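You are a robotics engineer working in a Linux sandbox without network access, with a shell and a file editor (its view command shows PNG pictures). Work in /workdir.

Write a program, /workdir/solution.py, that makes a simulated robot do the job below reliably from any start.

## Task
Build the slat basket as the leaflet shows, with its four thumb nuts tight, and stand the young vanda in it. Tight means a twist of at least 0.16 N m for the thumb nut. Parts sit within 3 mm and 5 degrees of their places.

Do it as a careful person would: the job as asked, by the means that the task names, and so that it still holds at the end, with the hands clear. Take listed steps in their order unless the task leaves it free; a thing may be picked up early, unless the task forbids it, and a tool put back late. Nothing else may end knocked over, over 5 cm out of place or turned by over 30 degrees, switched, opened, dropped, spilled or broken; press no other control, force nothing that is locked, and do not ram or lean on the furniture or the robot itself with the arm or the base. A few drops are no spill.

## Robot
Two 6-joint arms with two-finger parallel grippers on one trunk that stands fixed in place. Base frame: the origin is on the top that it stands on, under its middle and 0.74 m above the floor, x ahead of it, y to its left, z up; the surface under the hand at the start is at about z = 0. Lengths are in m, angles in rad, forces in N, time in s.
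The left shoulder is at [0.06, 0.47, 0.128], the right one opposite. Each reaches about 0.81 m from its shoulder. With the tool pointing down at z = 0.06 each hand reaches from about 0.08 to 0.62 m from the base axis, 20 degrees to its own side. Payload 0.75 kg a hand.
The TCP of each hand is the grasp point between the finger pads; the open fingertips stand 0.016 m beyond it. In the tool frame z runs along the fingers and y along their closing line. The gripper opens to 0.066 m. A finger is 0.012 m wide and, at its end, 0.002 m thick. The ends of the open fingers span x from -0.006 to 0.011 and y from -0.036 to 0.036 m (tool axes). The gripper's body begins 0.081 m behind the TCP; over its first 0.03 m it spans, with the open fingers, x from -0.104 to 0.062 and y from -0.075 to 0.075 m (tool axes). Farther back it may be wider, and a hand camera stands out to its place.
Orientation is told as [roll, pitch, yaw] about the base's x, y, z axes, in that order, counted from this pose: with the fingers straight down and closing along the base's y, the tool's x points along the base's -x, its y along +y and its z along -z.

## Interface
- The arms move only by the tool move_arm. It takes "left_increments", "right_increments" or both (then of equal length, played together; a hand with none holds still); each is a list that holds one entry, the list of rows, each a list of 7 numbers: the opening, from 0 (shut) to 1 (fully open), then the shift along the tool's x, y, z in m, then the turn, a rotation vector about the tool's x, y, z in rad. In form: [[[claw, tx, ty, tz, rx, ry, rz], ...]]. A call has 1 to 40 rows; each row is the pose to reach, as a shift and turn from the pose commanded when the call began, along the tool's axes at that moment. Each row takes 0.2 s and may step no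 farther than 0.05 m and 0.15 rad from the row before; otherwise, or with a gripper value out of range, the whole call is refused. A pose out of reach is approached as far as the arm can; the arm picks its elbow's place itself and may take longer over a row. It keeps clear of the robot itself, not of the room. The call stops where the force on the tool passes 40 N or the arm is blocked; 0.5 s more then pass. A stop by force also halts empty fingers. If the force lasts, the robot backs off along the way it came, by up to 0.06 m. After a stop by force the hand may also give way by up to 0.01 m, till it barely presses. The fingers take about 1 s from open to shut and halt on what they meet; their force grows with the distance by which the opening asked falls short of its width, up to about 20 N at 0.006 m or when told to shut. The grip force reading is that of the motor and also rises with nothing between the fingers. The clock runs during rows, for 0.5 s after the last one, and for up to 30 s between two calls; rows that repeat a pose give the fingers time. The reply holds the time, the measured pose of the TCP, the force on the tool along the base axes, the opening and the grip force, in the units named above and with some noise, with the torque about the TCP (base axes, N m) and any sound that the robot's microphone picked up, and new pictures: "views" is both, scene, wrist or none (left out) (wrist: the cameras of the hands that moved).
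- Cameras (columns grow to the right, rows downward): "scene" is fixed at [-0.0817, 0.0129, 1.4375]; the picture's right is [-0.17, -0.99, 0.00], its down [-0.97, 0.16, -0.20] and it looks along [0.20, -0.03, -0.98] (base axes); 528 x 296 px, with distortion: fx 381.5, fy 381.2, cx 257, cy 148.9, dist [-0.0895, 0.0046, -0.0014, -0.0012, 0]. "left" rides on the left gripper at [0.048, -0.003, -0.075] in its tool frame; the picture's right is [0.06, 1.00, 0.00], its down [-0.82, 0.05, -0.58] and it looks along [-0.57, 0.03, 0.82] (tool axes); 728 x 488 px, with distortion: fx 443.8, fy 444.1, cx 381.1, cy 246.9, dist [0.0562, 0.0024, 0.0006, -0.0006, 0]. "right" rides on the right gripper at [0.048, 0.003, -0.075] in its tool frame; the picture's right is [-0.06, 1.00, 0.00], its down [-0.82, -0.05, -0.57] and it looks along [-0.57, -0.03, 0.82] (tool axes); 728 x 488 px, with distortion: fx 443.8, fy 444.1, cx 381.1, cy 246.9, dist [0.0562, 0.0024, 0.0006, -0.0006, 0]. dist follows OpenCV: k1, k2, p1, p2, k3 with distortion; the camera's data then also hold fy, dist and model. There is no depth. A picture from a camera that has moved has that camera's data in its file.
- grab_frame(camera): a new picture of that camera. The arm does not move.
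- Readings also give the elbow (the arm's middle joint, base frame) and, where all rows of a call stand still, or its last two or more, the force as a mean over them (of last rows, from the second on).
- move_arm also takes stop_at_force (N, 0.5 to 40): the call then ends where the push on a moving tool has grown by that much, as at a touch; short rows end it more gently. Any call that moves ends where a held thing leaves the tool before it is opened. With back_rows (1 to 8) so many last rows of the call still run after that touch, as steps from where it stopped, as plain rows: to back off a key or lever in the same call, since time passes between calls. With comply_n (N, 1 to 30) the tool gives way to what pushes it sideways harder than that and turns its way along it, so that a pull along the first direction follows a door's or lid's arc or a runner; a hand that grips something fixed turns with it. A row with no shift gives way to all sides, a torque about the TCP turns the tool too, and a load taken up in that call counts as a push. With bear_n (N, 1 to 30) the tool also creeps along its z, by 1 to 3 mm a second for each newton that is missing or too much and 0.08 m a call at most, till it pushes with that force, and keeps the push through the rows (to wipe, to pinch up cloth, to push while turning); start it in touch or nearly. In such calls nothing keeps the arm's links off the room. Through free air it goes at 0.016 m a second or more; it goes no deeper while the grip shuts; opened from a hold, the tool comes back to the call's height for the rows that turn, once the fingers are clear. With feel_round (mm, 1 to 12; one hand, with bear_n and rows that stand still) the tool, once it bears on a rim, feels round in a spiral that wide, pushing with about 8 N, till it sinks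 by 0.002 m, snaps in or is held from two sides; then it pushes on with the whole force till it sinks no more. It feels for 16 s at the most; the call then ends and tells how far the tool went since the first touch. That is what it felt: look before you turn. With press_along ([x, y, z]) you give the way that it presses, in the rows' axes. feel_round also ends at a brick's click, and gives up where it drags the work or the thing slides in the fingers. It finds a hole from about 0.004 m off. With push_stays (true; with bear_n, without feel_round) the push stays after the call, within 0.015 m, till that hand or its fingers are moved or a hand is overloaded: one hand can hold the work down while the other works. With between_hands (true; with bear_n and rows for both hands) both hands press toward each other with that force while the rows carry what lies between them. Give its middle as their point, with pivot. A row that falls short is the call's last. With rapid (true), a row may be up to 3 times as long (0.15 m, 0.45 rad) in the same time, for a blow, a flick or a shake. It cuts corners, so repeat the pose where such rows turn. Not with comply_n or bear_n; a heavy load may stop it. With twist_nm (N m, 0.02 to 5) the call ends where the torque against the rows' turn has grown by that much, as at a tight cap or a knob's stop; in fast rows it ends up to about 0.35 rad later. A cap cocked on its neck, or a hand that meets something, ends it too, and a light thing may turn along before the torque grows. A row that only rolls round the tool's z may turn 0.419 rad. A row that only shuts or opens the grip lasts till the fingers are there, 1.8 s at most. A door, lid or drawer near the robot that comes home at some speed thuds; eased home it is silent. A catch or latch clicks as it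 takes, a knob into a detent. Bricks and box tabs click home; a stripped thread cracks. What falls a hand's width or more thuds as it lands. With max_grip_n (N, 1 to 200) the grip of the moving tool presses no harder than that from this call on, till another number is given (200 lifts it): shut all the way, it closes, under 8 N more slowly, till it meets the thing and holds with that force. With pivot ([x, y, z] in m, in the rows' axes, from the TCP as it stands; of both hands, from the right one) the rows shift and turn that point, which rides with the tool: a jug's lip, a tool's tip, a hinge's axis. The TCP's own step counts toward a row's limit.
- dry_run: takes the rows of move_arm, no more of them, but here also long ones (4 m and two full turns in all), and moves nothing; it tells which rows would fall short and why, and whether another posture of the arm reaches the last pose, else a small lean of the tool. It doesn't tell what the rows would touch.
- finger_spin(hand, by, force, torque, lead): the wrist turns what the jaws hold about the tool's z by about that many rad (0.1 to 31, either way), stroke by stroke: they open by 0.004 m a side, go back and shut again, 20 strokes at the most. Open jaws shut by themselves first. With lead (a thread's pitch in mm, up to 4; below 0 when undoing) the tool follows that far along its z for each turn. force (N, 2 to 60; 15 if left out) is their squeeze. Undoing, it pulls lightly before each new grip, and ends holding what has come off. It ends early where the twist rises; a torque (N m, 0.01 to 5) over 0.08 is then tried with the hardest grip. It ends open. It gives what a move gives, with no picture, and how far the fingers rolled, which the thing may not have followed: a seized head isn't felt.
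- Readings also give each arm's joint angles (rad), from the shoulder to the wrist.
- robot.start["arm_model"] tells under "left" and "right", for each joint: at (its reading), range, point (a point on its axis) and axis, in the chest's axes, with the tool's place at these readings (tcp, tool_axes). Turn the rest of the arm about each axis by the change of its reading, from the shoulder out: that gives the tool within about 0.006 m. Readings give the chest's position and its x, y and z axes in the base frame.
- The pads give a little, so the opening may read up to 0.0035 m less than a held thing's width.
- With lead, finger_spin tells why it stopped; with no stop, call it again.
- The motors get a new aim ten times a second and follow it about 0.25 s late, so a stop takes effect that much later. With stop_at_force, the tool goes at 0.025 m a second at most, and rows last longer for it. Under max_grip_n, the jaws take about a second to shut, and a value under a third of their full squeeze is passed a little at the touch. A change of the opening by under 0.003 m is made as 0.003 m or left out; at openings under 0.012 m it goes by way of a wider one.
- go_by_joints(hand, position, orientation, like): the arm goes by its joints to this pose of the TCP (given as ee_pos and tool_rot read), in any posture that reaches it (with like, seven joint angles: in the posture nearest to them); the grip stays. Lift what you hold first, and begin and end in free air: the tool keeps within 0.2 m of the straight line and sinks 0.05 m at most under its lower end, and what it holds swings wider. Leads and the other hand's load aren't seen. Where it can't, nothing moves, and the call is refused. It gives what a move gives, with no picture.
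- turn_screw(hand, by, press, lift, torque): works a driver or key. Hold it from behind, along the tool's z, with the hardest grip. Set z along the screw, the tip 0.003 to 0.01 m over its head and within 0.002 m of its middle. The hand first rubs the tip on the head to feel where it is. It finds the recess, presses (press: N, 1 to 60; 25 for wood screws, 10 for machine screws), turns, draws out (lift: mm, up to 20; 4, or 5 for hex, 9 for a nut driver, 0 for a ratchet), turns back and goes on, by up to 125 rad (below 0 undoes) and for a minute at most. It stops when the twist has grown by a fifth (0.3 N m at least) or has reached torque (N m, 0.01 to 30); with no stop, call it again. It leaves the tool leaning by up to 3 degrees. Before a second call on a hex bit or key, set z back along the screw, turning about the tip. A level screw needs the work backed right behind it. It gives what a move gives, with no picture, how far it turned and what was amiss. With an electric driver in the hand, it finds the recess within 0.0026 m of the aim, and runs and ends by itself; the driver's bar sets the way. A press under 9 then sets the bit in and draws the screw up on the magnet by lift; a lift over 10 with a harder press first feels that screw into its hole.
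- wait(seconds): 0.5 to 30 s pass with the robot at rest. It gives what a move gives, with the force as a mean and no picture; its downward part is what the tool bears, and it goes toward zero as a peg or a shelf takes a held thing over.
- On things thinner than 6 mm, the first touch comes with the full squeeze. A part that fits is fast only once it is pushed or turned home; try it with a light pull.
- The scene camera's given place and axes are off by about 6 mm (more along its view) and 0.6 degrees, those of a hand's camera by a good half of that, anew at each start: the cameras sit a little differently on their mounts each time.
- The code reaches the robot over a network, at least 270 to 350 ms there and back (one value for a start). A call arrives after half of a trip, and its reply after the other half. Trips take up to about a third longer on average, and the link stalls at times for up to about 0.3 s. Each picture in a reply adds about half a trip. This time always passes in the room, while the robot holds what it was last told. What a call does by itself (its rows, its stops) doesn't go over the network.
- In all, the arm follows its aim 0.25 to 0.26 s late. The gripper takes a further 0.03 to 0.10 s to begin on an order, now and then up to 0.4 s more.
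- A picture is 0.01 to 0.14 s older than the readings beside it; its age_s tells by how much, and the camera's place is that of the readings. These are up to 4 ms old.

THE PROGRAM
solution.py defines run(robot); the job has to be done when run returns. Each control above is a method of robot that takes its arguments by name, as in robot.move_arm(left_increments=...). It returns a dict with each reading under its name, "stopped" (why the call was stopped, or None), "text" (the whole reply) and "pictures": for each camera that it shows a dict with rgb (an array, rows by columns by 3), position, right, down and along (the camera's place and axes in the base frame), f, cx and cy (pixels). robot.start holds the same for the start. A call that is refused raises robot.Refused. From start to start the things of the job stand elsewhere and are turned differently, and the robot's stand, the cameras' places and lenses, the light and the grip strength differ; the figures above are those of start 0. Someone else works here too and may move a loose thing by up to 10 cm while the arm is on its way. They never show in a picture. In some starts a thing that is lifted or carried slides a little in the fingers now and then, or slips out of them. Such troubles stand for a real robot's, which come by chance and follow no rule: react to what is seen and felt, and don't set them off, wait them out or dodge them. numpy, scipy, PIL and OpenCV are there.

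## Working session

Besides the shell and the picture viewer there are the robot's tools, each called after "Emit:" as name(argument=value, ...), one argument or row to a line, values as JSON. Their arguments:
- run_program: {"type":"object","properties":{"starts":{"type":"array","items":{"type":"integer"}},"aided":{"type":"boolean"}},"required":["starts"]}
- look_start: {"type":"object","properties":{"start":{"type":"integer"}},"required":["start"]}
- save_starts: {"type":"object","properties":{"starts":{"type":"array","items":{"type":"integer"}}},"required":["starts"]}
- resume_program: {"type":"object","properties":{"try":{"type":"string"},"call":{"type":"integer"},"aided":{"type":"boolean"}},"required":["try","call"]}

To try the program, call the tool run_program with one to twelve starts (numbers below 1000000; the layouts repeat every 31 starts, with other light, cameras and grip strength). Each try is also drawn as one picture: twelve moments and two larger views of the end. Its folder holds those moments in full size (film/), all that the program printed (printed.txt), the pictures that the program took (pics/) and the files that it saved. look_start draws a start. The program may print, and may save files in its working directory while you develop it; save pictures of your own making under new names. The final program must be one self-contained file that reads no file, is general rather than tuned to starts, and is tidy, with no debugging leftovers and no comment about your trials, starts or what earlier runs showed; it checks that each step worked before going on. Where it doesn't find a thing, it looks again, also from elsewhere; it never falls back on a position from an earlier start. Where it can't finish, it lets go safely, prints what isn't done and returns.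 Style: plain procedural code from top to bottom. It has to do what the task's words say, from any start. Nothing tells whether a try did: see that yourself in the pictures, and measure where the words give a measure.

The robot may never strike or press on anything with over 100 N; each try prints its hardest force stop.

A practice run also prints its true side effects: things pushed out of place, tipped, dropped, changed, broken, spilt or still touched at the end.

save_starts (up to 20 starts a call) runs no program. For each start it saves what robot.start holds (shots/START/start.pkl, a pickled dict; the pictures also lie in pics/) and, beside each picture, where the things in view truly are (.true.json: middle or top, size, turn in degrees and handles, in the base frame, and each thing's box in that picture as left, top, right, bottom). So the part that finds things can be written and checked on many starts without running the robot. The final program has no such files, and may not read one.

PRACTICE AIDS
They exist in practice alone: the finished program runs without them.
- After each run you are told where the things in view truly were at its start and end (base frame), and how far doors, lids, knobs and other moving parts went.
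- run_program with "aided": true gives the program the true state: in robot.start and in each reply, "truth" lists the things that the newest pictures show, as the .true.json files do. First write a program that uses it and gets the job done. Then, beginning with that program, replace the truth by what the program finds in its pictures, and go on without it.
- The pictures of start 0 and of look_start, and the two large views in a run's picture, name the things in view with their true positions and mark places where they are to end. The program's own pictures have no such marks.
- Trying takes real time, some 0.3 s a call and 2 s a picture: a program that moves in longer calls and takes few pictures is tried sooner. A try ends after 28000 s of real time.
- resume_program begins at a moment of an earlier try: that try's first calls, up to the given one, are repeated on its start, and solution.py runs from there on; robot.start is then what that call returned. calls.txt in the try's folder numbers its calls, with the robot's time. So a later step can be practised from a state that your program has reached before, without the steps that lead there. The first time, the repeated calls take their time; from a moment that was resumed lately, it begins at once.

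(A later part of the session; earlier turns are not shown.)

Emit:
run_program(
  starts=[0,1,2,3,4,5,6,7,8,9,12,13],
  aided=true,
)

```text
start 0: the program ran to its end; ended at 123 s after 46 calls; force stops 0; side effects: none; picture: runs/007_start0/film.png
truly, at the start (base frame, m): dark slat middle [0.456, -0.209, 0.007], turned -1.0 degrees; dark slat middle [0.429, -0.162, 0.007], turned -1.0 degrees; pale slat middle [0.45, 0.315, 0.007], turned 154.0 degrees; pale slat middle [0.275, 0.216, 0.007], turned 0.0 degrees; pale slat middle [0.337, -0.1, 0.007], turned -16.0 degrees; pale slat middle [0.263, -0.154, 0.007], turned -1.0 degrees; dark slat middle [0.447, 0.196, 0.007], turned -7.0 degrees; dark slat middle [0.221, 0.398, 0.007], turned -175.0 degrees; pale slat middle [0.107, 0.175, 0.007], turned 157.0 degrees; pale slat middle [0.23, -0.295, 0.007], turned 178.0 degrees; pale slat middle [0.214, -0.197, 0.007], turned -3.0 degrees; pale slat middle [0.24, 0.256, 0.007], turned 1.0 degrees; hanger strap middle [0.288, 0.316, 0.03], turned -8.0 degrees; hanger strap middle [0.262, -0.249, 0.03], turned 175.0 degrees; young vanda middle [0.295, -0.412, 0.1], turned -68.0 degrees; thumb nut middle [0.375, 0.144, 0.006], turned -80.0 degrees
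truly, at the end (base frame, m): dark slat middle [0.456, -0.209, 0.007], turned -1.0 degrees; dark slat middle [0.429, -0.162, 0.007], turned -1.0 degrees; pale slat middle [0.45, 0.315, 0.007], turned 154.0 degrees; pale slat middle [0.275, 0.216, 0.007], turned 0.0 degrees; pale slat middle [0.337, -0.1, 0.007], turned -16.0 degrees; pale slat middle [0.263, -0.154, 0.007], turned -1.0 degrees; dark slat middle [0.447, 0.196, 0.007], turned -7.0 degrees; dark slat middle [0.221, 0.398, 0.007], turned -175.0 degrees; pale slat middle [0.107, 0.175, 0.007], turned 157.0 degrees; pale slat middle [0.23, -0.295, 0.007], turned 178.0 degrees; pale slat middle [0.214, -0.197, 0.007], turned -3.0 degrees; pale slat middle [0.24, 0.256, 0.007], turned 1.0 degrees; hanger strap middle [0.288, 0.316, 0.03], turned -8.0 degrees; hanger strap middle [0.262, -0.249, 0.03], turned 175.0 degrees; young vanda middle [0.295, -0.412, 0.1], turned -68.0 degrees; thumb nut middle [0.375, 0.144, 0.006], turned -80.0 degrees
 [-0.8 -1.  -3.8] dq [-2.3  2.9  9.1  6.2 -3.1  0.2] off [  2.3  -2.3 -21.6  -6.4  -0.7   1.6] edge [ 1.  1. -1. -1. -1.  1.] sag [ -1.3  -6.9 -10.8   0.1   1.1  -2.2] play [2.8 6.  7.3 4.1 2.9 3.9]
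35 near right 103.4 None err [ 1.7  0.9 -3.7] dq [ 2.8 12.7 -3.  -8.5 -1.1  2.6] off [ -6.9 -25.6  -0.5   4.5  -0.7  -8.8] edge [-1. -1.  1. -1. -1. -1.] sag [ -2.7 -13.2  -9.3   4.3   1.6  -3.6] play [3.1 7.5 7.7 3.1 2.8 4.2]
36 near right 106.4 None err [-0.5 -0.2  1.4] dq [-1.3 -3.9  1.1  4.5  0.5 -3. ] off [  1.7  -1.8 -18.1   3.   -1.6   3.7] edge [ 1.  1. -1.  1. -1.  1.] sag [ -2.1 -11.3  -9.9   2.1   1.4  -2.1] play [3.2 8.  7.8 2.5 2.9 4.6]
37 fine right 107.8 None err [0.3 1.3 0.8] dq [-0.7  1.6 -5.1  4.   0.2 -2.4] off [  1.9  -4.9 -12.6  -4.4  -1.7   4.9] edge [ 1.  1. -1. -1. -1.  1.] sag [ -1.7 -12.1  -7.3   0.1   1.3  -0.9] play [3.2 8.  7.8 3.  2.9 4.6]
38 fine right 109.0 None err [-0.2 -0.7 -1.5] dq [ 0.3  2.2  1.9 -1.6  1.4 -0.5] off [  1.3 -22.2  -1.3  -1.3  -3.    4.2] edge [ 1. -1.  1. -1. -1.  1.] sag [ -1.8 -13.2  -8.2   0.9   0.6  -0.6] play [3.2 8.  7.6 3.  2.9 4.6]
39 fine right 110.2 None err [-0.8  0.7 -0.5] dq [ 0.3  2.2 -1.6  4.6  1.5  1.6] off [ -0.3 -23.4 -14.2  -0.6  -3.7   2.4] edge [ 0.6 -1.  -1.   1.  -1.   1. ] sag [ -1.8 -14.3  -7.4  -1.4  -0.1  -1.4] play [3.2 8.  7.6 3.  2.9 4.6]
40 down right 111.8 None err [-0.7 -0.5  1.2] dq [ 0.3 -5.3  3.8  0.8 -1.3 -3.8] off [-2.  -1.  -3.7 -5.2 -1.7 -2.2] edge [ 0.  1.  1. -1. -1. -1.] sag [ -1.8 -11.6  -9.3  -1.8   0.5   0.5] play [3.2 8.  7.1 3.1 2.7 4.6]
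41 fine right 113.1 None err [ 0.2 -0.3 -0.2] dq [ 0.4  2.1 -2.5 -2.6  4.   3.9] off [ -4.   -5.8 -14.   -2.3  -0.8   1.2] edge [-0.5  1.  -1.  -1.   1.   1. ] sag [ -1.8 -12.7  -8.1  -0.5  -1.5  -1.5] play [3.2 7.7 7.1 3.1 2.7 4.6]
42 fine right 114.3 None err [ 1.1 -0.2  0.1] dq [-1.5  2.  -3.4 -1.8  2.3  1.8] off [ -3.5 -22.5   2.4   4.4  -6.6  -7.9] edge [-1. -1.  1.  1. -1. -1.] sag [ -1.  -13.7  -6.4   0.4  -2.7  -2.4] play [3.2 7.7 7.1 3.1 3.  4.6]
45 up right 120.3 None err [ 0.7  1.4 -2.2] dq [-2.   5.9 -0.   4.4 -3.3 -3.2] off [  4.2 -27.4 -13.5  -0.8   3.6   5.4] edge [ 1. -1. -1.  1.  1.  1.] sag [ -0.  -16.7  -6.4  -1.8  -1.   -0.8] play [3.5 8.4 7.1 3.1 3.4 5. ]
46 park right 123.2 None err [-1.9 -1.   1.3] dq [  0.4 -12.5   7.   -2.2  -5.6   1.7] off [ -3.9 -12.7  -6.2   3.5   8.   -7.5] edge [-1. -1.  1.  1.  1. -1.] sag [ -0.2 -10.4  -9.9  -0.7   1.8  -1.6] play [3.5 7.  6.3 3.4 4.1 5.2]
real 152.64654564857483

start 1: the program crashed; ended at 4 s after 2 calls; force stops 0; side effects: none; picture: runs/007_start1/film.png
truly, at the start (base frame, m): dark slat middle [0.331, -0.194, 0.007], turned 3.0 degrees; dark slat middle [0.487, 0.045, 0.007], turned -91.0 degrees; pale slat middle [0.392, 0.201, 0.007], turned 179.0 degrees; pale slat middle [0.225, 0.221, 0.007], turned 169.0 degrees; pale slat middle [0.136, 0.005, 0.007], turned -59.0 degrees; pale slat middle [0.275, -0.145, 0.007], turned 1.0 degrees; dark slat middle [0.465, 0.298, 0.007], turned -124.0 degrees; dark slat middle [0.437, 0.155, 0.007], turned 8.0 degrees; pale slat middle [0.263, 0.15, 0.007], turned -2.0 degrees; pale slat middle [0.121, -0.234, 0.007], turned 28.0 degrees; pale slat middle [0.267, -0.093, 0.007], turned 0.0 degrees; pale slat middle [0.35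, 0.405, 0.007], turned -121.0 degrees; hanger strap middle [0.255, 0.301, 0.03], turned 7.0 degrees; hanger strap middle [0.219, -0.363, 0.03], turned 160.0 degrees; young vanda middle [0.486, -0.393, 0.1], turned -159.0 degrees; thumb nut middle [0.222, 0.063, 0.006], turned 172.0 degrees
truly, at the end (base frame, m): dark slat middle [0.331, -0.194, 0.007], turned 3.0 degrees; dark slat middle [0.487, 0.045, 0.007], turned -91.0 degrees; pale slat middle [0.392, 0.201, 0.007], turned 179.0 degrees; pale slat middle [0.225, 0.221, 0.007], turned 169.0 degrees; pale slat middle [0.136, 0.005, 0.007], turned -59.0 degrees; pale slat middle [0.275, -0.145, 0.007], turned 1.0 degrees; dark slat middle [0.465, 0.298, 0.007], turned -124.0 degrees; dark slat middle [0.437, 0.155, 0.007], turned 8.0 degrees; pale slat middle [0.263, 0.15, 0.007], turned -2.0 degrees; pale slat middle [0.121, -0.234, 0.007], turned 28.0 degrees; pale slat middle [0.267, -0.093, 0.007], turned 0.0 degrees; pale slat middle [0.35, 0.405, 0.007], turned -121.0 degrees; hanger strap middle [0.255, 0.301, 0.03], turned 7.0 degrees; hanger strap middle [0.219, -0.363, 0.03], turned 160.0 degrees; young vanda middle [0.486, -0.393, 0.1], turned -159.0 degrees; thumb nut middle [0.222, 0.063, 0.006], turned 172.0 degrees
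2 park left 3.6 None err [0.8 0.1 3.9] dq [ -0.2  -6.  -10.1   2.7  -4.5  -2. ] off [ -2.3 -18.   -6.9  -5.7   8.5  -2. ] edge [-1. -1. -1. -1.  1. -1.] sag [ 0.1 -9.  -3.  -1.3  2.3  1. ] play [ 2.5 11.3  9.   3.3  4.5  3.8]
  r = _umath_linalg.det(a, signature=signature)
Traceback (most recent call last):
  File "solution.py", line 14, in run
    T=shift(z=.02)@forward(s,arm.q); fix_command(job,arm,solve_joints(s,T))
                                     ~~~~~~~~~~~^^^^^^^^^^^^^^^^^^^^^^^^^^^
  File "/workdir/dev/m_move.py", line 40, in fix_command
    rpy = Rotation.from_matrix((T @ DOWN)[:3, :3]).as_euler('xyz')
          ~~~~~~~~~~~~~~~~~~~~^^^^^^^^^^^^^^^^^^^^
  File "scipy/spatial/transform/_rotation.pyx", line 1159, in scipy.spatial.transform._rotation.Rotation.from_matrix
numpy.linalg.LinAlgError: SVD did not converge

start 2: the program ran to its end; ended at 128 s after 46 calls; force stops 0; side effects: none; picture: runs/007_start2/film.png
truly, at the start (base frame, m): dark slat middle [0.27, -0.413, 0.007], turned 31.0 degrees; dark slat middle [0.477, -0.018, 0.007], turned -89.0 degrees; pale slat middle [0.384, 0.281, 0.007], turned 86.0 degrees; pale slat middle [0.252, 0.066, 0.007], turned -88.0 degrees; pale slat middle [0.451, -0.338, 0.007], turned -76.0 degrees; pale slat middle [0.156, -0.08, 0.007], turned 4.0 degrees; dark slat middle [0.441, 0.16, 0.007], turned -12.0 degrees; dark slat middle [0.443, 0.088, 0.007], turned 2.0 degrees; pale slat middle [0.255, 0.359, 0.007], turned -156.0 degrees; pale slat middle [0.402, -0.207, 0.007], turned 178.0 degrees; pale slat middle [0.284, -0.148, 0.007], turned -12.0 degrees; pale slat middle [0.528, 0.324, 0.007], turned 2.0 degrees; hanger strap middle [0.278, 0.264, 0.03], turned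 0.0 degrees; hanger strap middle [0.246, -0.264, 0.03], turned -3.0 degrees; young vanda middle [0.536, -0.375, 0.1], turned 96.0 degrees; thumb nut middle [0.484, 0.232, 0.006], turned 58.0 degrees
truly, at the end (base frame, m): dark slat middle [0.27, -0.413, 0.007], turned 31.0 degrees; dark slat middle [0.477, -0.018, 0.007], turned -89.0 degrees; pale slat middle [0.384, 0.281, 0.007], turned 86.0 degrees; pale slat middle [0.252, 0.066, 0.007], turned -88.0 degrees; pale slat middle [0.451, -0.338, 0.007], turned -76.0 degrees; pale slat middle [0.156, -0.08, 0.007], turned 4.0 degrees; dark slat middle [0.441, 0.16, 0.007], turned -12.0 degrees; dark slat middle [0.443, 0.088, 0.007], turned 2.0 degrees; pale slat middle [0.255, 0.359, 0.007], turned -156.0 degrees; pale slat middle [0.402, -0.207, 0.007], turned 178.0 degrees; pale slat middle [0.284, -0.148, 0.007], turned -12.0 degrees; pale slat middle [0.528, 0.324, 0.007], turned 2.0 degrees; hanger strap middle [0.278, 0.264, 0.03], turned 0.0 degrees; hanger strap middle [0.246, -0.264, 0.03], turned -3.0 degrees; young vanda middle [0.536, -0.375, 0.1], turned 96.0 degrees; thumb nut middle [0.484, 0.232, 0.006], turned 58.0 degrees
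 [-0.7 -1.3 -0.6] dq [ 0.2 -1.7  4.2  0.4  2.   4.2] off [  5.    0.8 -18.1  -3.7  -7.7   1.1] edge [ 1.  1. -1. -1. -1.  1.] sag [ 3.  -6.3 -9.3 -1.  -2.9 -0.5] play [2.1 6.4 7.1 2.5 4.1 3.2]
35 near right 106.9 None err [ 1.   1.2 -3.7] dq [ 1.6  7.1  3.8 -2.6 -9.7  2.8] off [ -0.6 -19.8  -6.1  -0.9   2.8  -6.5] edge [-1. -1.  1. -1. -1. -1.] sag [  2.2  -9.8 -11.3   0.3   2.   -1.9] play [2.3 7.3 6.6 2.5 2.9 3.6]
36 near right 109.9 None err [-1.1  0.5 -0.9] dq [ 1.2  2.6 -0.8  3.3  2.1 -3.3] off [  3.3  -5.1 -17.1  -0.5  -3.1   4.9] edge [ 1.  1. -1.  1. -1.  1.] sag [  1.6 -11.1 -10.9  -1.3   0.9  -0.3] play [2.1 7.  6.6 2.5 3.2 3.9]
37 fine right 111.4 None err [ 0.7  1.1 -0.6] dq [ 0.7  3.  -2.4 -1.4 -3.2  1.9] off [ -1.2 -21.1  -6.4  -2.4   1.    1.8] edge [-1.  -1.   0.3 -1.  -1.   1. ] sag [  1.3 -12.6 -10.9  -0.6   2.5  -1.2] play [2.1 7.  6.6 2.5 3.2 3.9]
38 fine right 112.7 None err [-0.6 -0.  -0.6] dq [ 0.9  2.9 -2.2  0.6  4.7 -7.2] off [ -1.7 -22.5  -2.1   1.3   0.9   2.1] edge [-1. -1.  1.  1.  1. -1.] sag [  0.8 -14.   -9.7  -0.9   0.2   2.4] play [2.1 7.  6.6 2.5 3.2 3.9]
39 fine right 114.0 None err [-0.1 -0.  -0.6] dq [-0.9  3.1 -2.7  2.4  3.9 -0.3] off [ -0.4 -24.2  -0.5  -3.3  -6.9   6.6] edge [-1. -1.  1.  0. -1.  1.] sag [  1.3 -15.6  -8.4  -0.9  -1.8   2.5] play [2.1 7.  6.6 2.5 3.6 4. ]
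40 down right 115.7 None err [1.  0.2 0.6] dq [-0.1 -2.1  1.1 -3.4 -5.2  6.5] off [ 2.4 -6.5 -3.  -0.  -0.3 -0. ] edge [ 0.5  1.   1.  -1.  -1.   1. ] sag [  1.3 -14.6  -9.    0.8   0.8  -0.7] play [2.1 7.  6.4 2.5 3.  4. ]
41 fine right 117.0 None err [-0.2  0.   0.3] dq [ 1.  -2.3  2.5 -1.5 -2.8  2.3] off [  1.7  -5.2 -17.3   4.8   6.6  -7. ] edge [ 0.7  1.  -0.9  1.   1.  -1. ] sag [  1.3 -13.4  -9.    1.5   2.2  -1.9] play [2.1 7.  6.4 2.5 3.3 4.3]
42 fine right 118.3 None err [-0.1  0.1 -0.2] dq [ 0.7 -1.   2.1 -1.  -2.9 -2.1] off [ -1.6  -5.4 -17.5   5.    8.4  -4.1] edge [-1.  1. -1.  1.  1. -1.] sag [  0.9 -12.9 -10.    2.    3.6  -0.9] play [2.1 7.  6.4 2.5 3.3 4.3]
45 up right 124.5 None err [-1.6  0.9 -2. ] dq [ 3.7  2.8  3.3  2.3 -0.1  2.1] off [ -0.7 -22.7 -19.7   1.7   7.    1.3] edge [ 1.  -1.  -1.   0.8  1.   1. ] sag [ -1.  -14.3 -11.7   2.    3.7  -1.9] play [1.7 7.3 6.8 2.5 3.4 4. ]
46 park right 127.4 None err [-1.7 -0.6  3.1] dq [ 0.3 -6.5 -4.9  0.2  4.9 -2.8] off [ -2.9 -15.1   0.    4.3   2.1  -3.2] edge [-1. -1.  1.  1.  1. -1.] sag [ -1.1 -11.   -9.2   1.9   1.2  -0.5] play [1.7 6.5 7.4 2.5 2.8 3.7]
real 151.28060269355774

start 3: the program ran to its end; ended at 126 s after 46 calls; force stops 0; side effects: none; picture: runs/007_start3/film.png
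truly, at the start (base frame, m): dark slat middle [0.404, -0.119, 0.007], turned -7.0 degrees; dark slat middle [0.357, -0.29, 0.007], turned -77.0 degrees; pale slat middle [0.461, 0.308, 0.007], turned 3.0 degrees; pale slat middle [0.171, 0.057, 0.007], turned 90.0 degrees; pale slat middle [0.443, -0.056, 0.007], turned -1.0 degrees; pale slat middle [0.22, -0.091, 0.007], turned -159.0 degrees; dark slat middle [0.439, 0.257, 0.007], turned 9.0 degrees; dark slat middle [0.373, 0.196, 0.007], turned 5.0 degrees; pale slat middle [0.486, 0.422, 0.007], turned -10.0 degrees; pale slat middle [0.376, -0.021, 0.007], turned 1.0 degrees; pale slat middle [0.233, -0.189, 0.007], turned 168.0 degrees; pale slat middle [0.225, 0.403, 0.007], turned 2.0 degrees; hanger strap middle [0.29, 0.309, 0.03], turned 125.0 degrees; hanger strap middle [0.252, -0.322, 0.03], turned 132.0 degrees; young vanda middle [0.574, -0.287, 0.1], turned 73.0 degrees; thumb nut middle [0.102, 0.082, 0.006], turned -54.0 degrees
truly, at the end (base frame, m): dark slat middle [0.404, -0.119, 0.007], turned -7.0 degrees; dark slat middle [0.357, -0.29, 0.007], turned -77.0 degrees; pale slat middle [0.461, 0.308, 0.007], turned 3.0 degrees; pale slat middle [0.171, 0.057, 0.007], turned 90.0 degrees; pale slat middle [0.443, -0.056, 0.007], turned -1.0 degrees; pale slat middle [0.22, -0.091, 0.007], turned -159.0 degrees; dark slat middle [0.439, 0.257, 0.007], turned 9.0 degrees; dark slat middle [0.373, 0.196, 0.007], turned 5.0 degrees; pale slat middle [0.486, 0.422, 0.007], turned -10.0 degrees; pale slat middle [0.376, -0.021, 0.007], turned 1.0 degrees; pale slat middle [0.233, -0.189, 0.007], turned 168.0 degrees; pale slat middle [0.225, 0.403, 0.007], turned 2.0 degrees; hanger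 strap middle [0.29, 0.309, 0.03], turned 125.0 degrees; hanger strap middle [0.252, -0.322, 0.03], turned 132.0 degrees; young vanda middle [0.574, -0.287, 0.1], turned 73.0 degrees; thumb nut middle [0.102, 0.082, 0.006], turned -54.0 degrees
.8  1.9  4.3 -2.8 -7.3  6.1] off [ -1.2   1.5 -25.7  -1.1   3.7  -2.2] edge [ 1.  1. -1. -1. -1.  1.] sag [ -0.6  -4.9 -13.7   2.1   3.   -1.2] play [ 1.2  7.1 10.3  4.3  2.1  2. ]
35 near right 105.7 None err [-1.1  1.7 -3.4] dq [ 2.4 10.4 -1.2  5.4  2.3  6. ] off [ -4.3 -22.5  -2.2   1.   -1.4  -9.1] edge [-1. -1.  1.  1. -1. -1.] sag [ -1.8 -10.1 -13.1  -0.6   1.8  -4.2] play [ 1.5  8.4 10.5  4.3  2.4  2.7]
36 near right 108.8 None err [1.7 0.6 2. ] dq [-0.6  1.4 -8.9 -4.2  4.  -4. ] off [  0.3  -3.2 -14.7  -0.7  -4.5   2.5] edge [ 1.  1. -1. -1. -1.  1.] sag [ -1.5 -10.9  -8.7   1.5  -0.1  -2.2] play [1.6 8.2 9.4 3.8 2.9 3.2]
37 fine right 110.2 None err [-0.3 -0.6 -0.6] dq [-0.2  1.1  0.4  0.1  3.   0.7] off [  0.3 -20.2   0.3   5.2  -6.    0.3] edge [ 1. -1.  1.  1. -1.  1.] sag [ -1.4 -11.4  -8.9   1.4  -1.6  -2.5] play [1.6 8.2 9.4 3.8 2.9 3.2]
38 fine right 111.5 None err [-0.6 -0.5 -0.5] dq [-0.8  1.3 -0.3  2.9  4.2 -0.2] off [  1.  -21.   -5.3   1.4  -8.7  -3. ] edge [ 1.  -1.   0.4  0.8 -1.  -0.2] sag [ -1.  -12.1  -8.9   1.4  -3.7  -2.5] play [1.6 8.2 9.4 3.8 2.9 3.2]
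39 fine right 112.8 None err [ 0.1  0.4 -0.5] dq [-0.5  1.   0.3  1.8 -2.2 -5.8] off [  1.1 -21.3  -1.4  -4.1  -4.5   3.7] edge [ 1.  -1.   0.8 -1.  -1.   0.1] sag [ -0.8 -12.6  -8.9   0.6  -2.7  -2.5] play [1.6 8.2 9.4 3.8 2.6 3.2]
40 down right 114.4 None err [ 0.2  0.3 -0.3] dq [ 0.3 -2.2  4.3 -0.6 -7.5 -5.6] off [ 0.6 -2.2 -3.8 -2.6  2.2  6.3] edge [ 1.  1.  1. -1. -1.  1.] sag [ -0.9 -11.5 -11.    0.9   1.1   0.3] play [1.6 8.5 8.8 3.8 2.  3.9]
41 fine right 115.7 None err [0.9 1.  0.2] dq [ 0.7  3.8 -6.4 -2.8  1.8  3.3] off [ -0.7  -6.8 -13.5   3.6   1.3   0.9] edge [ 0.6  1.  -1.  -0.   1.   1. ] sag [ -0.9 -13.4  -7.8   0.9   0.2  -1.3] play [1.6 8.5 8.1 3.8 2.  3.5]
42 fine right 117.0 None err [-0.3  0.1 -3.5] dq [ 0.1  3.8  6.1  1.4 -7.3 -4.2] off [ -2.  -25.7  -5.9   3.2   5.5  -0.6] edge [-0.7 -1.   1.   1.  -1.  -1. ] sag [ -0.9 -15.3 -10.9   0.1   3.8   0.8] play [1.6 8.5 7.3 3.8 2.  3.5]
45 up right 123.1 None err [1.7 0.6 1.6] dq [ -2.9   9.2 -17.1  -0.3  12.4  -1. ] off [  3.6 -33.   -1.1  -3.3  -6.5   5.2] edge [ 1. -1. -1. -1.  1.  1.] sag [  0.6 -19.9  -2.3   0.3  -2.3   1.3] play [2.  9.6 5.3 3.8 2.  3.6]
46 park right 125.8 None err [-2.4 -0.2  3.8] dq [  1.6 -12.3  -2.2   1.6  -0.1  -0.6] off [ -3.  -17.2   5.1   2.4  -0.3  -1.7] edge [-1. -1.  1.  1.  1. -1.] sag [ -0.2 -13.7  -1.2  -0.5  -2.3   1.6] play [2.2 8.1 5.6 3.6 2.  3.5]
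real 160.66792750358582

start 4: the program ran to its end; ended at 125 s after 46 calls; force stops 0; side effects: none; picture: runs/007_start4/film.png
truly, at the start (base frame, m): dark slat middle [0.414, -0.163, 0.007], turned 1.0 degrees; dark slat middle [0.349, -0.096, 0.007], turned -2.0 degrees; pale slat middle [0.35, 0.291, 0.007], turned 77.0 degrees; pale slat middle [0.127, 0.245, 0.007], turned 6.0 degrees; pale slat middle [0.383, -0.049, 0.007], turned -4.0 degrees; pale slat middle [0.126, -0.085, 0.007], turned -172.0 degrees; dark slat middle [0.432, 0.389, 0.007], turned -102.0 degrees; dark slat middle [0.42, 0.058, 0.007], turned -101.0 degrees; pale slat middle [0.315, 0.488, 0.007], turned 11.0 degrees; pale slat middle [0.234, -0.143, 0.007], turned -10.0 degrees; pale slat middle [0.167, -0.315, 0.007], turned -7.0 degrees; pale slat middle [0.198, 0.31, 0.007], turned 4.0 degrees; hanger strap middle [0.202, 0.358, 0.03], turned -5.0 degrees; hanger strap middle [0.194, -0.194, 0.03], turned 5.0 degrees; young vanda middle [0.514, -0.281, 0.1], turned -54.0 degrees; thumb nut middle [0.105, 0.177, 0.006], turned -55.0 degrees
truly, at the end (base frame, m): dark slat middle [0.414, -0.163, 0.007], turned 1.0 degrees; dark slat middle [0.349, -0.096, 0.007], turned -2.0 degrees; pale slat middle [0.35, 0.291, 0.007], turned 77.0 degrees; pale slat middle [0.127, 0.245, 0.007], turned 6.0 degrees; pale slat middle [0.383, -0.049, 0.007], turned -4.0 degrees; pale slat middle [0.126, -0.085, 0.007], turned -172.0 degrees; dark slat middle [0.432, 0.389, 0.007], turned -102.0 degrees; dark slat middle [0.42, 0.058, 0.007], turned -101.0 degrees; pale slat middle [0.315, 0.488, 0.007], turned 11.0 degrees; pale slat middle [0.234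, -0.143, 0.007], turned -10.0 degrees; pale slat middle [0.167, -0.315, 0.007], turned -7.0 degrees; pale slat middle [0.198, 0.31, 0.007], turned 4.0 degrees; hanger strap middle [0.202, 0.358, 0.03], turned -5.0 degrees; hanger strap middle [0.194, -0.194, 0.03], turned 5.0 degrees; young vanda middle [0.514, -0.281, 0.1], turned -54.0 degrees; thumb nut middle [0.105, 0.177, 0.006], turned -55.0 degrees
.8] dq [ 2.4 -3.5  1.8  1.3  6.6 -2.7] off [  1.7   2.7 -14.3  -3.4 -11.8   6.5] edge [ 1.  1. -1. -1. -1.  1.] sag [ 0.2 -5.1 -7.4  0.5 -4.3  1.1] play [2.3 6.4 6.2 3.4 5.  4.4]
35 near right 103.9 None err [ 1.1  2.2 -5.8] dq [  2.1  10.9   6.2  -0.7 -15.2   3.2] off [ -4.2 -22.4  -7.4  -2.2   6.   -6.5] edge [-1. -1.  1. -1. -1. -1.] sag [ -0.8 -10.5 -10.5   0.8   3.3  -0.5] play [2.6 7.7 5.5 3.4 3.2 4.8]
36 near right 107.0 None err [ 0.4 -0.5 -1.9] dq [-1.4  3.4  1.3  0.1 -0.3 -0.5] off [  3.2  -6.2 -17.3   1.2   0.4   4.7] edge [ 1.   1.  -1.   0.2 -1.   1. ] sag [ -0.1 -12.2 -11.2   0.8   3.5  -0.3] play [2.8 7.3 5.6 3.4 3.1 4.8]
37 fine right 108.4 None err [-0.4  1.2 -1.3] dq [ 2.2  3.4 -0.7  0.  -2.7  3.2] off [  0.4 -23.  -16.1   0.5   4.5   1.3] edge [ 1.  -1.  -1.  -0.1 -0.5  1. ] sag [ -1.2 -13.9 -10.8   0.8   3.5  -1.9] play [2.8 7.3 5.6 3.4 3.1 4.8]
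38 fine right 109.7 None err [ 1.  -0.6 -1.1] dq [-2.3  2.6 -0.2 -0.8  0.3  0.9] off [ -1.7 -23.9  -9.6   1.4   6.4  -7.6] edge [-1.  -1.   0.2 -0.1  1.  -1. ] sag [ -0.1 -15.2 -10.8   0.8   3.3  -2.3] play [2.8 7.3 5.6 3.4 3.1 4.8]
39 fine right 111.0 None err [-0.8 -0.6 -0.9] dq [-0.7  1.5  0.8  3.3  3.9 -4.2] off [  3.4 -24.1  -9.1   0.9   1.2  -2.9] edge [ 1.  -1.   0.5  1.   0.5 -1. ] sag [  0.3 -16.  -10.8  -0.9   3.3  -0.2] play [2.8 7.3 5.6 3.4 3.1 4.8]
40 down right 112.7 None err [0.2 0.7 1.8] dq [ 0.5 -1.8 -3.4 -0.1  0.7 -1.4] off [ 2.5 -6.9 -1.8 -4.1 -0.5  6.1] edge [ 1.  1.  1. -1. -1.  1.] sag [  0.  -15.1  -9.1  -0.8   3.    0.5] play [2.8 7.5 6.  3.4 3.2 5. ]
41 fine right 114.0 None err [0.7 0.3 1. ] dq [ 0.5  0.4 -3.9 -3.3  1.9  5.1] off [-0.2 -7.9  0.9 -0.2 -2.1  0.4] edge [ 0.1  1.   1.  -0.8 -1.   1. ] sag [  0.  -15.3  -7.2  -0.8   2.   -2. ] play [2.8 7.5 6.  3.4 3.2 5. ]
42 fine right 115.3 None err [ 0.2 -0.5 -0.7] dq [ 0.2  0.4  1.8 -2.7 -0.8 -0.3] off [ -2.2 -12.6  -2.9   5.3  -0.4  -6.7] edge [-0.7  0.4  1.   1.  -1.  -1. ] sag [  0.  -15.3  -8.1   0.6   2.4  -1.9] play [2.8 7.5 6.  3.4 3.2 5. ]
45 up right 121.5 None err [-1.   2.   0.1] dq [  3.2  10.  -13.    3.5  10.9  -0.2] off [ -0.4 -32.8  -1.1  -2.9  -5.2   3.2] edge [ 1. -1. -1.  0.  1.  1.] sag [ -1.6 -20.3  -1.6   0.6  -3.   -1.8] play [2.4 8.7 4.5 3.4 2.  5. ]
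46 park right 124.4 None err [-1.5  0.2  3.5] dq [ 1.2 -8.3 -5.1  2.4  0.7 -0.6] off [ -5.2 -20.8   8.    1.5  -1.7  -6.2] edge [-1. -1.  1.  1.  1. -1.] sag [ -2.2 -16.1   1.   -0.7  -3.3  -1.5] play [2.5 7.8 5.1 3.1 2.  4.9]
real 157.4638421535492

start 5: the program ran to its end; ended at 128 s after 46 calls; force stops 0; side effects: none; picture: runs/007_start5/film.png
truly, at the start (base frame, m): dark slat middle [0.448, -0.349, 0.007], turned 6.0 degrees; dark slat middle [0.38, -0.254, 0.007], turned -1.0 degrees; pale slat middle [0.456, 0.267, 0.007], turned 106.0 degrees; pale slat middle [0.246, 0.121, 0.007], turned 9.0 degrees; pale slat middle [0.443, -0.197, 0.007], turned -18.0 degrees; pale slat middle [0.065, -0.166, 0.007], turned 125.0 degrees; dark slat middle [0.428, 0.106, 0.007], turned -2.0 degrees; dark slat middle [0.431, 0.069, 0.007], turned 2.0 degrees; pale slat middle [0.481, -0.071, 0.007], turned 66.0 degrees; pale slat middle [0.218, -0.311, 0.007], turned -3.0 degrees; pale slat middle [0.228, -0.213, 0.007], turned 5.0 degrees; pale slat middle [0.278, 0.306, 0.007], turned 15.0 degrees; hanger strap middle [0.302, 0.196, 0.03], turned 18.0 degrees; hanger strap middle [0.176, -0.419, 0.03], turned 86.0 degrees; young vanda middle [0.408, -0.485, 0.1], turned -91.0 degrees; thumb nut middle [0.065, 0.077, 0.006], turned 36.0 degrees
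truly, at the end (base frame, m): dark slat middle [0.448, -0.349, 0.007], turned 6.0 degrees; dark slat middle [0.38, -0.254, 0.007], turned -1.0 degrees; pale slat middle [0.456, 0.267, 0.007], turned 106.0 degrees; pale slat middle [0.246, 0.121, 0.007], turned 9.0 degrees; pale slat middle [0.443, -0.197, 0.007], turned -18.0 degrees; pale slat middle [0.065, -0.166, 0.007], turned 125.0 degrees; dark slat middle [0.428, 0.106, 0.007], turned -2.0 degrees; dark slat middle [0.431, 0.069, 0.007], turned 2.0 degrees; pale slat middle [0.481, -0.071, 0.007], turned 66.0 degrees; pale slat middle [0.218, -0.311, 0.007], turned -3.0 degrees; pale slat middle [0.228, -0.213, 0.007], turned 5.0 degrees; pale slat middle [0.278, 0.306, 0.007], turned 15.0 degrees; hanger strap middle [0.302, 0.196, 0.03], turned 18.0 degrees; hanger strap middle [0.176, -0.419, 0.03], turned 86.0 degrees; young vanda middle [0.408, -0.485, 0.1], turned -91.0 degrees; thumb nut middle [0.065, 0.077, 0.006], turned 36.0 degrees
ne err [-0.5  1.7 -2.4] dq [ 0.9  6.3  0.1  3.7 -4.9  0.6] off [  1.1  -6.5 -14.   -4.3  -2.    4.2] edge [ 1.  1. -1. -1. -1.  1.] sag [-0.1 -9.4 -6.8  0.7  1.   1.4] play [1.5 6.  7.1 3.6 4.9 3. ]
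35 near right 106.9 None err [ 0.3  0.4 -3.3] dq [ 1.5  7.   2.6 -2.4 -3.   2.7] off [ -3.  -22.4  -2.3  -0.5  -0.9  -4.3] edge [-1. -1.  1. -1. -1. -1.] sag [ -0.8 -12.9  -8.1   1.9   2.5   0.1] play [1.7 6.8 6.8 3.6 4.5 3.4]
36 near right 109.9 None err [-0.5 -1.3 -0.3] dq [-2.3 -2.7  5.1  3.7  0.2 -1.9] off [  3.2  -3.3 -20.    1.8  -2.3   5.3] edge [ 1.  1. -1.  1. -1.  1.] sag [  0.4 -11.5 -10.7   0.1   2.4   1. ] play [2.  7.2 7.4 3.6 4.6 3.6]
37 fine right 111.4 None err [0.8 0.  0.5] dq [-0.1  0.1 -1.8 -3.2  0.   1.4] off [  2.4  -4.4 -16.3  -0.3  -2.2   3.2] edge [ 1.  1. -1. -1. -1.  1.] sag [  0.4 -11.6  -9.8   1.7   2.4   0.3] play [2.  7.2 7.2 3.6 4.6 3.6]
38 fine right 112.7 None err [0.1 0.4 0.3] dq [ 0.7 -0.  -1.  -1.  -0.8 -2.1] off [ 1.6 -5.1 -1.6  6.2 -1.4 -1.2] edge [ 1.   0.9  1.   1.  -1.  -1. ] sag [  0.  -11.6  -9.3   2.2   2.7   1.4] play [2.  7.2 7.2 3.6 4.6 3.6]
39 fine right 114.0 None err [-1.4 -0.9  0. ] dq [ 1.3 -1.5  2.3  0.7  4.6  6.2] off [-1.7 -3.2 -4.4  5.1 -0.6 -1.2] edge [-0.2  0.9  1.   1.   0.3  1. ] sag [  0.  -11.6 -10.4   1.8   2.7  -1.7] play [2.  7.2 7.2 3.6 4.6 3.6]
40 down right 115.7 None err [-0.3  0.3 -0. ] dq [-0.7 -1.   1.5  3.6 -2.4 -6.3] off [-1.3 -3.4 -4.7 -2.1  0.6  1. ] edge [-1.   1.   1.  -0.1 -1.  -1. ] sag [  0.4 -11.1 -11.2   1.8   3.9   1.5] play [2.  7.3 7.  3.6 4.3 2.8]
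41 fine right 117.0 None err [-0.1 -0.8  0.1] dq [-0.9  0.5 -1.1  0.1  5.1  0.1] off [  1.4  -4.3 -17.1  -1.9   3.2   4.2] edge [ 0.1  1.  -1.  -1.   1.   1. ] sag [  0.4 -11.3 -10.6   1.8   1.4   1.4] play [2.  7.3 7.  3.6 4.3 2.8]
42 fine right 118.3 None err [ 0.  -0.7  0.2] dq [-0.7  0.3 -1.1 -0.3  4.4  2.3] off [  3.  -10.4  -3.8  -1.5  -7.3   1.4] edge [ 1.   0.2  0.8 -1.  -1.   0.8] sag [  0.7 -11.3 -10.6   1.9  -0.8   1.4] play [2.  7.3 7.  3.6 4.8 2.8]
45 up right 124.7 None err [ 0.3  0.6 -1.9] dq [ 1.2  3.6  1.9 -2.1 -2.1 -1.2] off [  1.5 -22.2 -19.6   0.4   6.1   5.4] edge [ 1. -1. -1. -1.  1.  1.] sag [  0.1 -13.1 -11.6   3.    0.2   2. ] play [1.8 7.7 7.3 3.6 5.  3. ]
46 park right 127.6 None err [0.6 1.9 3.2] dq [  4.7   3.6 -15.8   2.    5.1   1.5] off [ -6.4 -24.4  11.5   4.6   0.2  -2.5] edge [-1. -1.  1.  1.  1. -1.] sag [ -2.2 -14.9  -3.7   2.   -2.3   1.2] play [2.4 8.1 9.2 3.4 4.4 3.1]
real 154.37219786643982

start 6: the program crashed; ended at 3 s after 2 calls; force stops 0; side effects: none; picture: runs/007_start6/film.png
truly, at the start (base frame, m): dark slat middle [0.333, -0.175, 0.007], turned 3.0 degrees; dark slat middle [0.391, -0.132, 0.007], turned -3.0 degrees; pale slat middle [0.372, 0.318, 0.007], turned 5.0 degrees; pale slat middle [0.315, 0.484, 0.007], turned 11.0 degrees; pale slat middle [0.388, -0.032, 0.007], turned -9.0 degrees; pale slat middle [0.22, -0.098, 0.007], turned 9.0 degrees; dark slat middle [0.381, 0.242, 0.007], turned 8.0 degrees; dark slat middle [0.245, 0.313, 0.007], turned -94.0 degrees; pale slat middle [0.091, 0.185, 0.007], turned 59.0 degrees; pale slat middle [0.086, -0.169, 0.007], turned -165.0 degrees; pale slat middle [0.208, -0.04, 0.007], turned -2.0 degrees; pale slat middle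 [0.536, 0.377, 0.007], turned -141.0 degrees; hanger strap middle [0.107, 0.31, 0.03], turned 2.0 degrees; hanger strap middle [0.43, 0.08, 0.03], turned 108.0 degrees; young vanda middle [0.397, -0.351, 0.1], turned 32.0 degrees; thumb nut middle [0.101, -0.055, 0.006], turned 124.0 degrees
truly, at the end (base frame, m): dark slat middle [0.333, -0.175, 0.007], turned 3.0 degrees; dark slat middle [0.391, -0.132, 0.007], turned -3.0 degrees; pale slat middle [0.372, 0.318, 0.007], turned 5.0 degrees; pale slat middle [0.315, 0.484, 0.007], turned 11.0 degrees; pale slat middle [0.388, -0.032, 0.007], turned -9.0 degrees; pale slat middle [0.22, -0.098, 0.007], turned 9.0 degrees; dark slat middle [0.381, 0.242, 0.007], turned 8.0 degrees; dark slat middle [0.245, 0.313, 0.007], turned -94.0 degrees; pale slat middle [0.091, 0.185, 0.007], turned 59.0 degrees; pale slat middle [0.086, -0.169, 0.007], turned -165.0 degrees; pale slat middle [0.208, -0.04, 0.007], turned -2.0 degrees; pale slat middle [0.536, 0.377, 0.007], turned -141.0 degrees; hanger strap middle [0.107, 0.31, 0.03], turned 2.0 degrees; hanger strap middle [0.43, 0.08, 0.03], turned 108.0 degrees; young vanda middle [0.397, -0.351, 0.1], turned 32.0 degrees; thumb nut middle [0.101, -0.055, 0.006], turned 124.0 degrees
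2 park left 2.8 None err [-2.  -0.3  3.5] dq [-5.2 -6.5 -6.5  1.8  5.2 -6.2] off [  2.7 -17.5   7.5  -4.8  -1.2   2.2] edge [-1. -1.  1. -1.  1. -1.] sag [ 2.6 -8.7 -4.7 -0.9 -2.6  3.1] play [ 1.9 11.2  9.8  3.2  3.4  3.3]
  r = _umath_linalg.det(a, signature=signature)
Traceback (most recent call last):
  File "solution.py", line 14, in run
    T=shift(z=.02)@forward(s,arm.q); fix_command(job,arm,solve_joints(s,T))
                                     ~~~~~~~~~~~^^^^^^^^^^^^^^^^^^^^^^^^^^^
  File "/workdir/dev/m_move.py", line 40, in fix_command
    rpy = Rotation.from_matrix((T @ DOWN)[:3, :3]).as_euler('xyz')
          ~~~~~~~~~~~~~~~~~~~~^^^^^^^^^^^^^^^^^^^^
  File "scipy/spatial/transform/_rotation.pyx", line 1159, in scipy.spatial.transform._rotation.Rotation.from_matrix
numpy.linalg.LinAlgError: SVD did not converge

start 7: the program ran to its end; ended at 126 s after 46 calls; force stops 0; side effects: none; picture: runs/007_start7/film.png
truly, at the start (base frame, m): dark slat middle [0.439, -0.328, 0.007], turned 12.0 degrees; dark slat middle [0.449, -0.248, 0.007], turned -1.0 degrees; pale slat middle [0.51, -0.04, 0.007], turned -95.0 degrees; pale slat middle [0.236, 0.116, 0.007], turned -7.0 degrees; pale slat middle [0.448, -0.199, 0.007], turned 2.0 degrees; pale slat middle [0.287, -0.324, 0.007], turned -62.0 degrees; dark slat middle [0.395, 0.235, 0.007], turned -158.0 degrees; dark slat middle [0.443, 0.073, 0.007], turned -1.0 degrees; pale slat middle [0.166, 0.014, 0.007], turned -5.0 degrees; pale slat middle [0.308, -0.476, 0.007], turned -1.0 degrees; pale slat middle [0.177, -0.14, 0.007], turned 33.0 degrees; pale slat middle [0.221, 0.173, 0.007], turned 4.0 degrees; hanger strap middle [0.231, 0.266, 0.03], turned 35.0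 degrees; hanger strap middle [0.107, -0.25, 0.03], turned 7.0 degrees; young vanda middle [0.476, -0.452, 0.1], turned 64.0 degrees; thumb nut middle [0.51, 0.233, 0.006], turned 7.0 degrees
truly, at the end (base frame, m): dark slat middle [0.439, -0.328, 0.007], turned 12.0 degrees; dark slat middle [0.449, -0.248, 0.007], turned -1.0 degrees; pale slat middle [0.51, -0.04, 0.007], turned -95.0 degrees; pale slat middle [0.236, 0.116, 0.007], turned -7.0 degrees; pale slat middle [0.448, -0.199, 0.007], turned 2.0 degrees; pale slat middle [0.287, -0.324, 0.007], turned -62.0 degrees; dark slat middle [0.395, 0.235, 0.007], turned -158.0 degrees; dark slat middle [0.443, 0.073, 0.007], turned -1.0 degrees; pale slat middle [0.166, 0.014, 0.007], turned -5.0 degrees; pale slat middle [0.308, -0.476, 0.007], turned -1.0 degrees; pale slat middle [0.177, -0.14, 0.007], turned 33.0 degrees; pale slat middle [0.221, 0.173, 0.007], turned 4.0 degrees; hanger strap middle [0.231, 0.266, 0.03], turned 35.0 degrees; hanger strap middle [0.107, -0.25, 0.03], turned 7.0 degrees; young vanda middle [0.476, -0.452, 0.1], turned 64.0 degrees; thumb nut middle [0.51, 0.233, 0.006], turned 7.0 degrees
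ne err [-1.4  2.  -0.5] dq [ 5.9  7.9 -8.3 -0.9  5.4  8.9] off [ 0.3 -9.1 -4.4 -1.8 -8.4 -2.4] edge [ 1.  1. -1. -1. -1.  1.] sag [  1.6 -11.1  -2.9   0.8  -3.7  -1.5] play [1.2 6.  4.6 2.9 2.7 2.5]
35 near right 105.8 None err [-1.2  2.5 -3.6] dq [ 7.   8.2  2.1  0.1 -4.9  1. ] off [ -6.7 -25.3  -0.4   2.   -1.4  -5. ] edge [-1.  -1.   1.   0.5 -1.  -1. ] sag [ -1.9 -15.2  -4.    0.8  -1.2  -2. ] play [2.1 7.  4.5 2.9 2.1 2.6]
36 near right 108.9 None err [ 0.4 -0.9  0.9] dq [-3.1 -1.8 -0.4  2.7  3.  -4.5] off [ 3.3 -6.5 -8.1 -1.2 -6.3  5.2] edge [ 1.   1.  -1.   0.2 -1.   1. ] sag [ -0.4 -14.4  -3.8   0.8  -2.7   0.3] play [2.5 7.2 4.5 2.9 2.4 3.2]
37 fine right 110.3 None err [-0.1 -0.4  0.6] dq [-1.5 -1.1 -0.4  2.7  2.3 -1. ] off [ 3.6 -6.  -4.8 -4.9 -7.4  4.4] edge [ 1.   1.  -0.3 -1.  -1.   1. ] sag [  0.4 -13.8  -3.8  -0.6  -3.9   0.8] play [2.5 7.2 4.5 2.9 2.4 3.3]
38 fine right 111.6 None err [0.5 0.3 0.5] dq [-1.7 -1.  -0.2  2.6 -2.5 -1.2] off [ 4.6 -5.6 -2.2 -6.1 -3.8  5.2] edge [ 1.   1.   0.3 -1.  -1.   1. ] sag [  1.3 -13.3  -3.8  -1.9  -2.6   1.3] play [2.5 7.2 4.5 2.9 2.4 3.3]
39 fine right 112.9 None err [ 0.1  0.  -0.5] dq [ 2.3 -0.6  2.6 -5.5 -3.6  6.2] off [ 1.5 -5.5 -3.4  0.7  3.4 -1.5] edge [ 1.   1.   0.7 -1.   1.   1. ] sag [  0.1 -13.   -3.8   0.8  -0.8  -1.7] play [2.5 7.2 4.5 2.9 2.4 3.3]
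40 down right 114.5 None err [-0.3 -0.6 -0.3] dq [ 0.6 -1.4  3.1 -1.8 -0.8 -7. ] off [-2.9 -4.4 -2.4  5.6 -2.5  2. ] edge [-1.  1.  1.  1. -1. -1.] sag [ -0.2 -12.3  -5.3   1.7  -0.4   1.8] play [2.5 7.4 4.5 3.1 2.3 2.5]
41 fine right 115.8 None err [-1.  -0.3 -1.9] dq [ 0.4  1.5  4.2  2.4 -1.3  4. ] off [ -3.1  -6.4 -14.    2.4   1.6   0.2] edge [-1.   1.  -1.   1.   0.3  1. ] sag [ -0.4 -13.1  -7.4   0.5  -0.4  -0.2] play [2.5 7.4 4.5 3.1 2.3 2. ]
42 fine right 117.2 None err [-0.3 -0.8 -1.4] dq [-0.5  1.1  3.1  0.2  0.3  2.5] off [ -2.4 -21.5 -15.   -2.8   1.6  -4.7] edge [-1. -1. -1. -1.  1. -1.] sag [ -0.2 -13.6  -9.    0.4  -0.6  -1.5] play [2.5 7.4 4.9 3.1 2.3 2. ]
45 up right 123.4 None err [ 1.3  2.7 -1.2] dq [-0.2 10.6 -9.3  1.7 -0.2 -6.9] off [  2.5 -31.5  -4.5   1.8   2.    7.4] edge [ 1. -1. -1.  1.  1.  1.] sag [ -0.  -18.9  -4.3  -0.4  -0.5   2. ] play [2.5 8.6 4.5 2.9 2.4 2.8]
46 park right 126.3 None err [-2.5 -1.8  3.3] dq [  0.6 -13.6   0.9  -5.2   0.7  -1. ] off [ -3.1 -13.9  -0.7   7.7   1.2   0.2] edge [-1. -1.  1.  1.  1. -1.] sag [ -0.3 -12.1  -4.8   2.2  -0.8   2.5] play [2.6 7.  4.5 3.6 2.3 2.7]
real 149.81550288200378

start 8: the program ran to its end; ended at 123 s after 46 calls; force stops 0; side effects: none; picture: runs/007_start8/film.png
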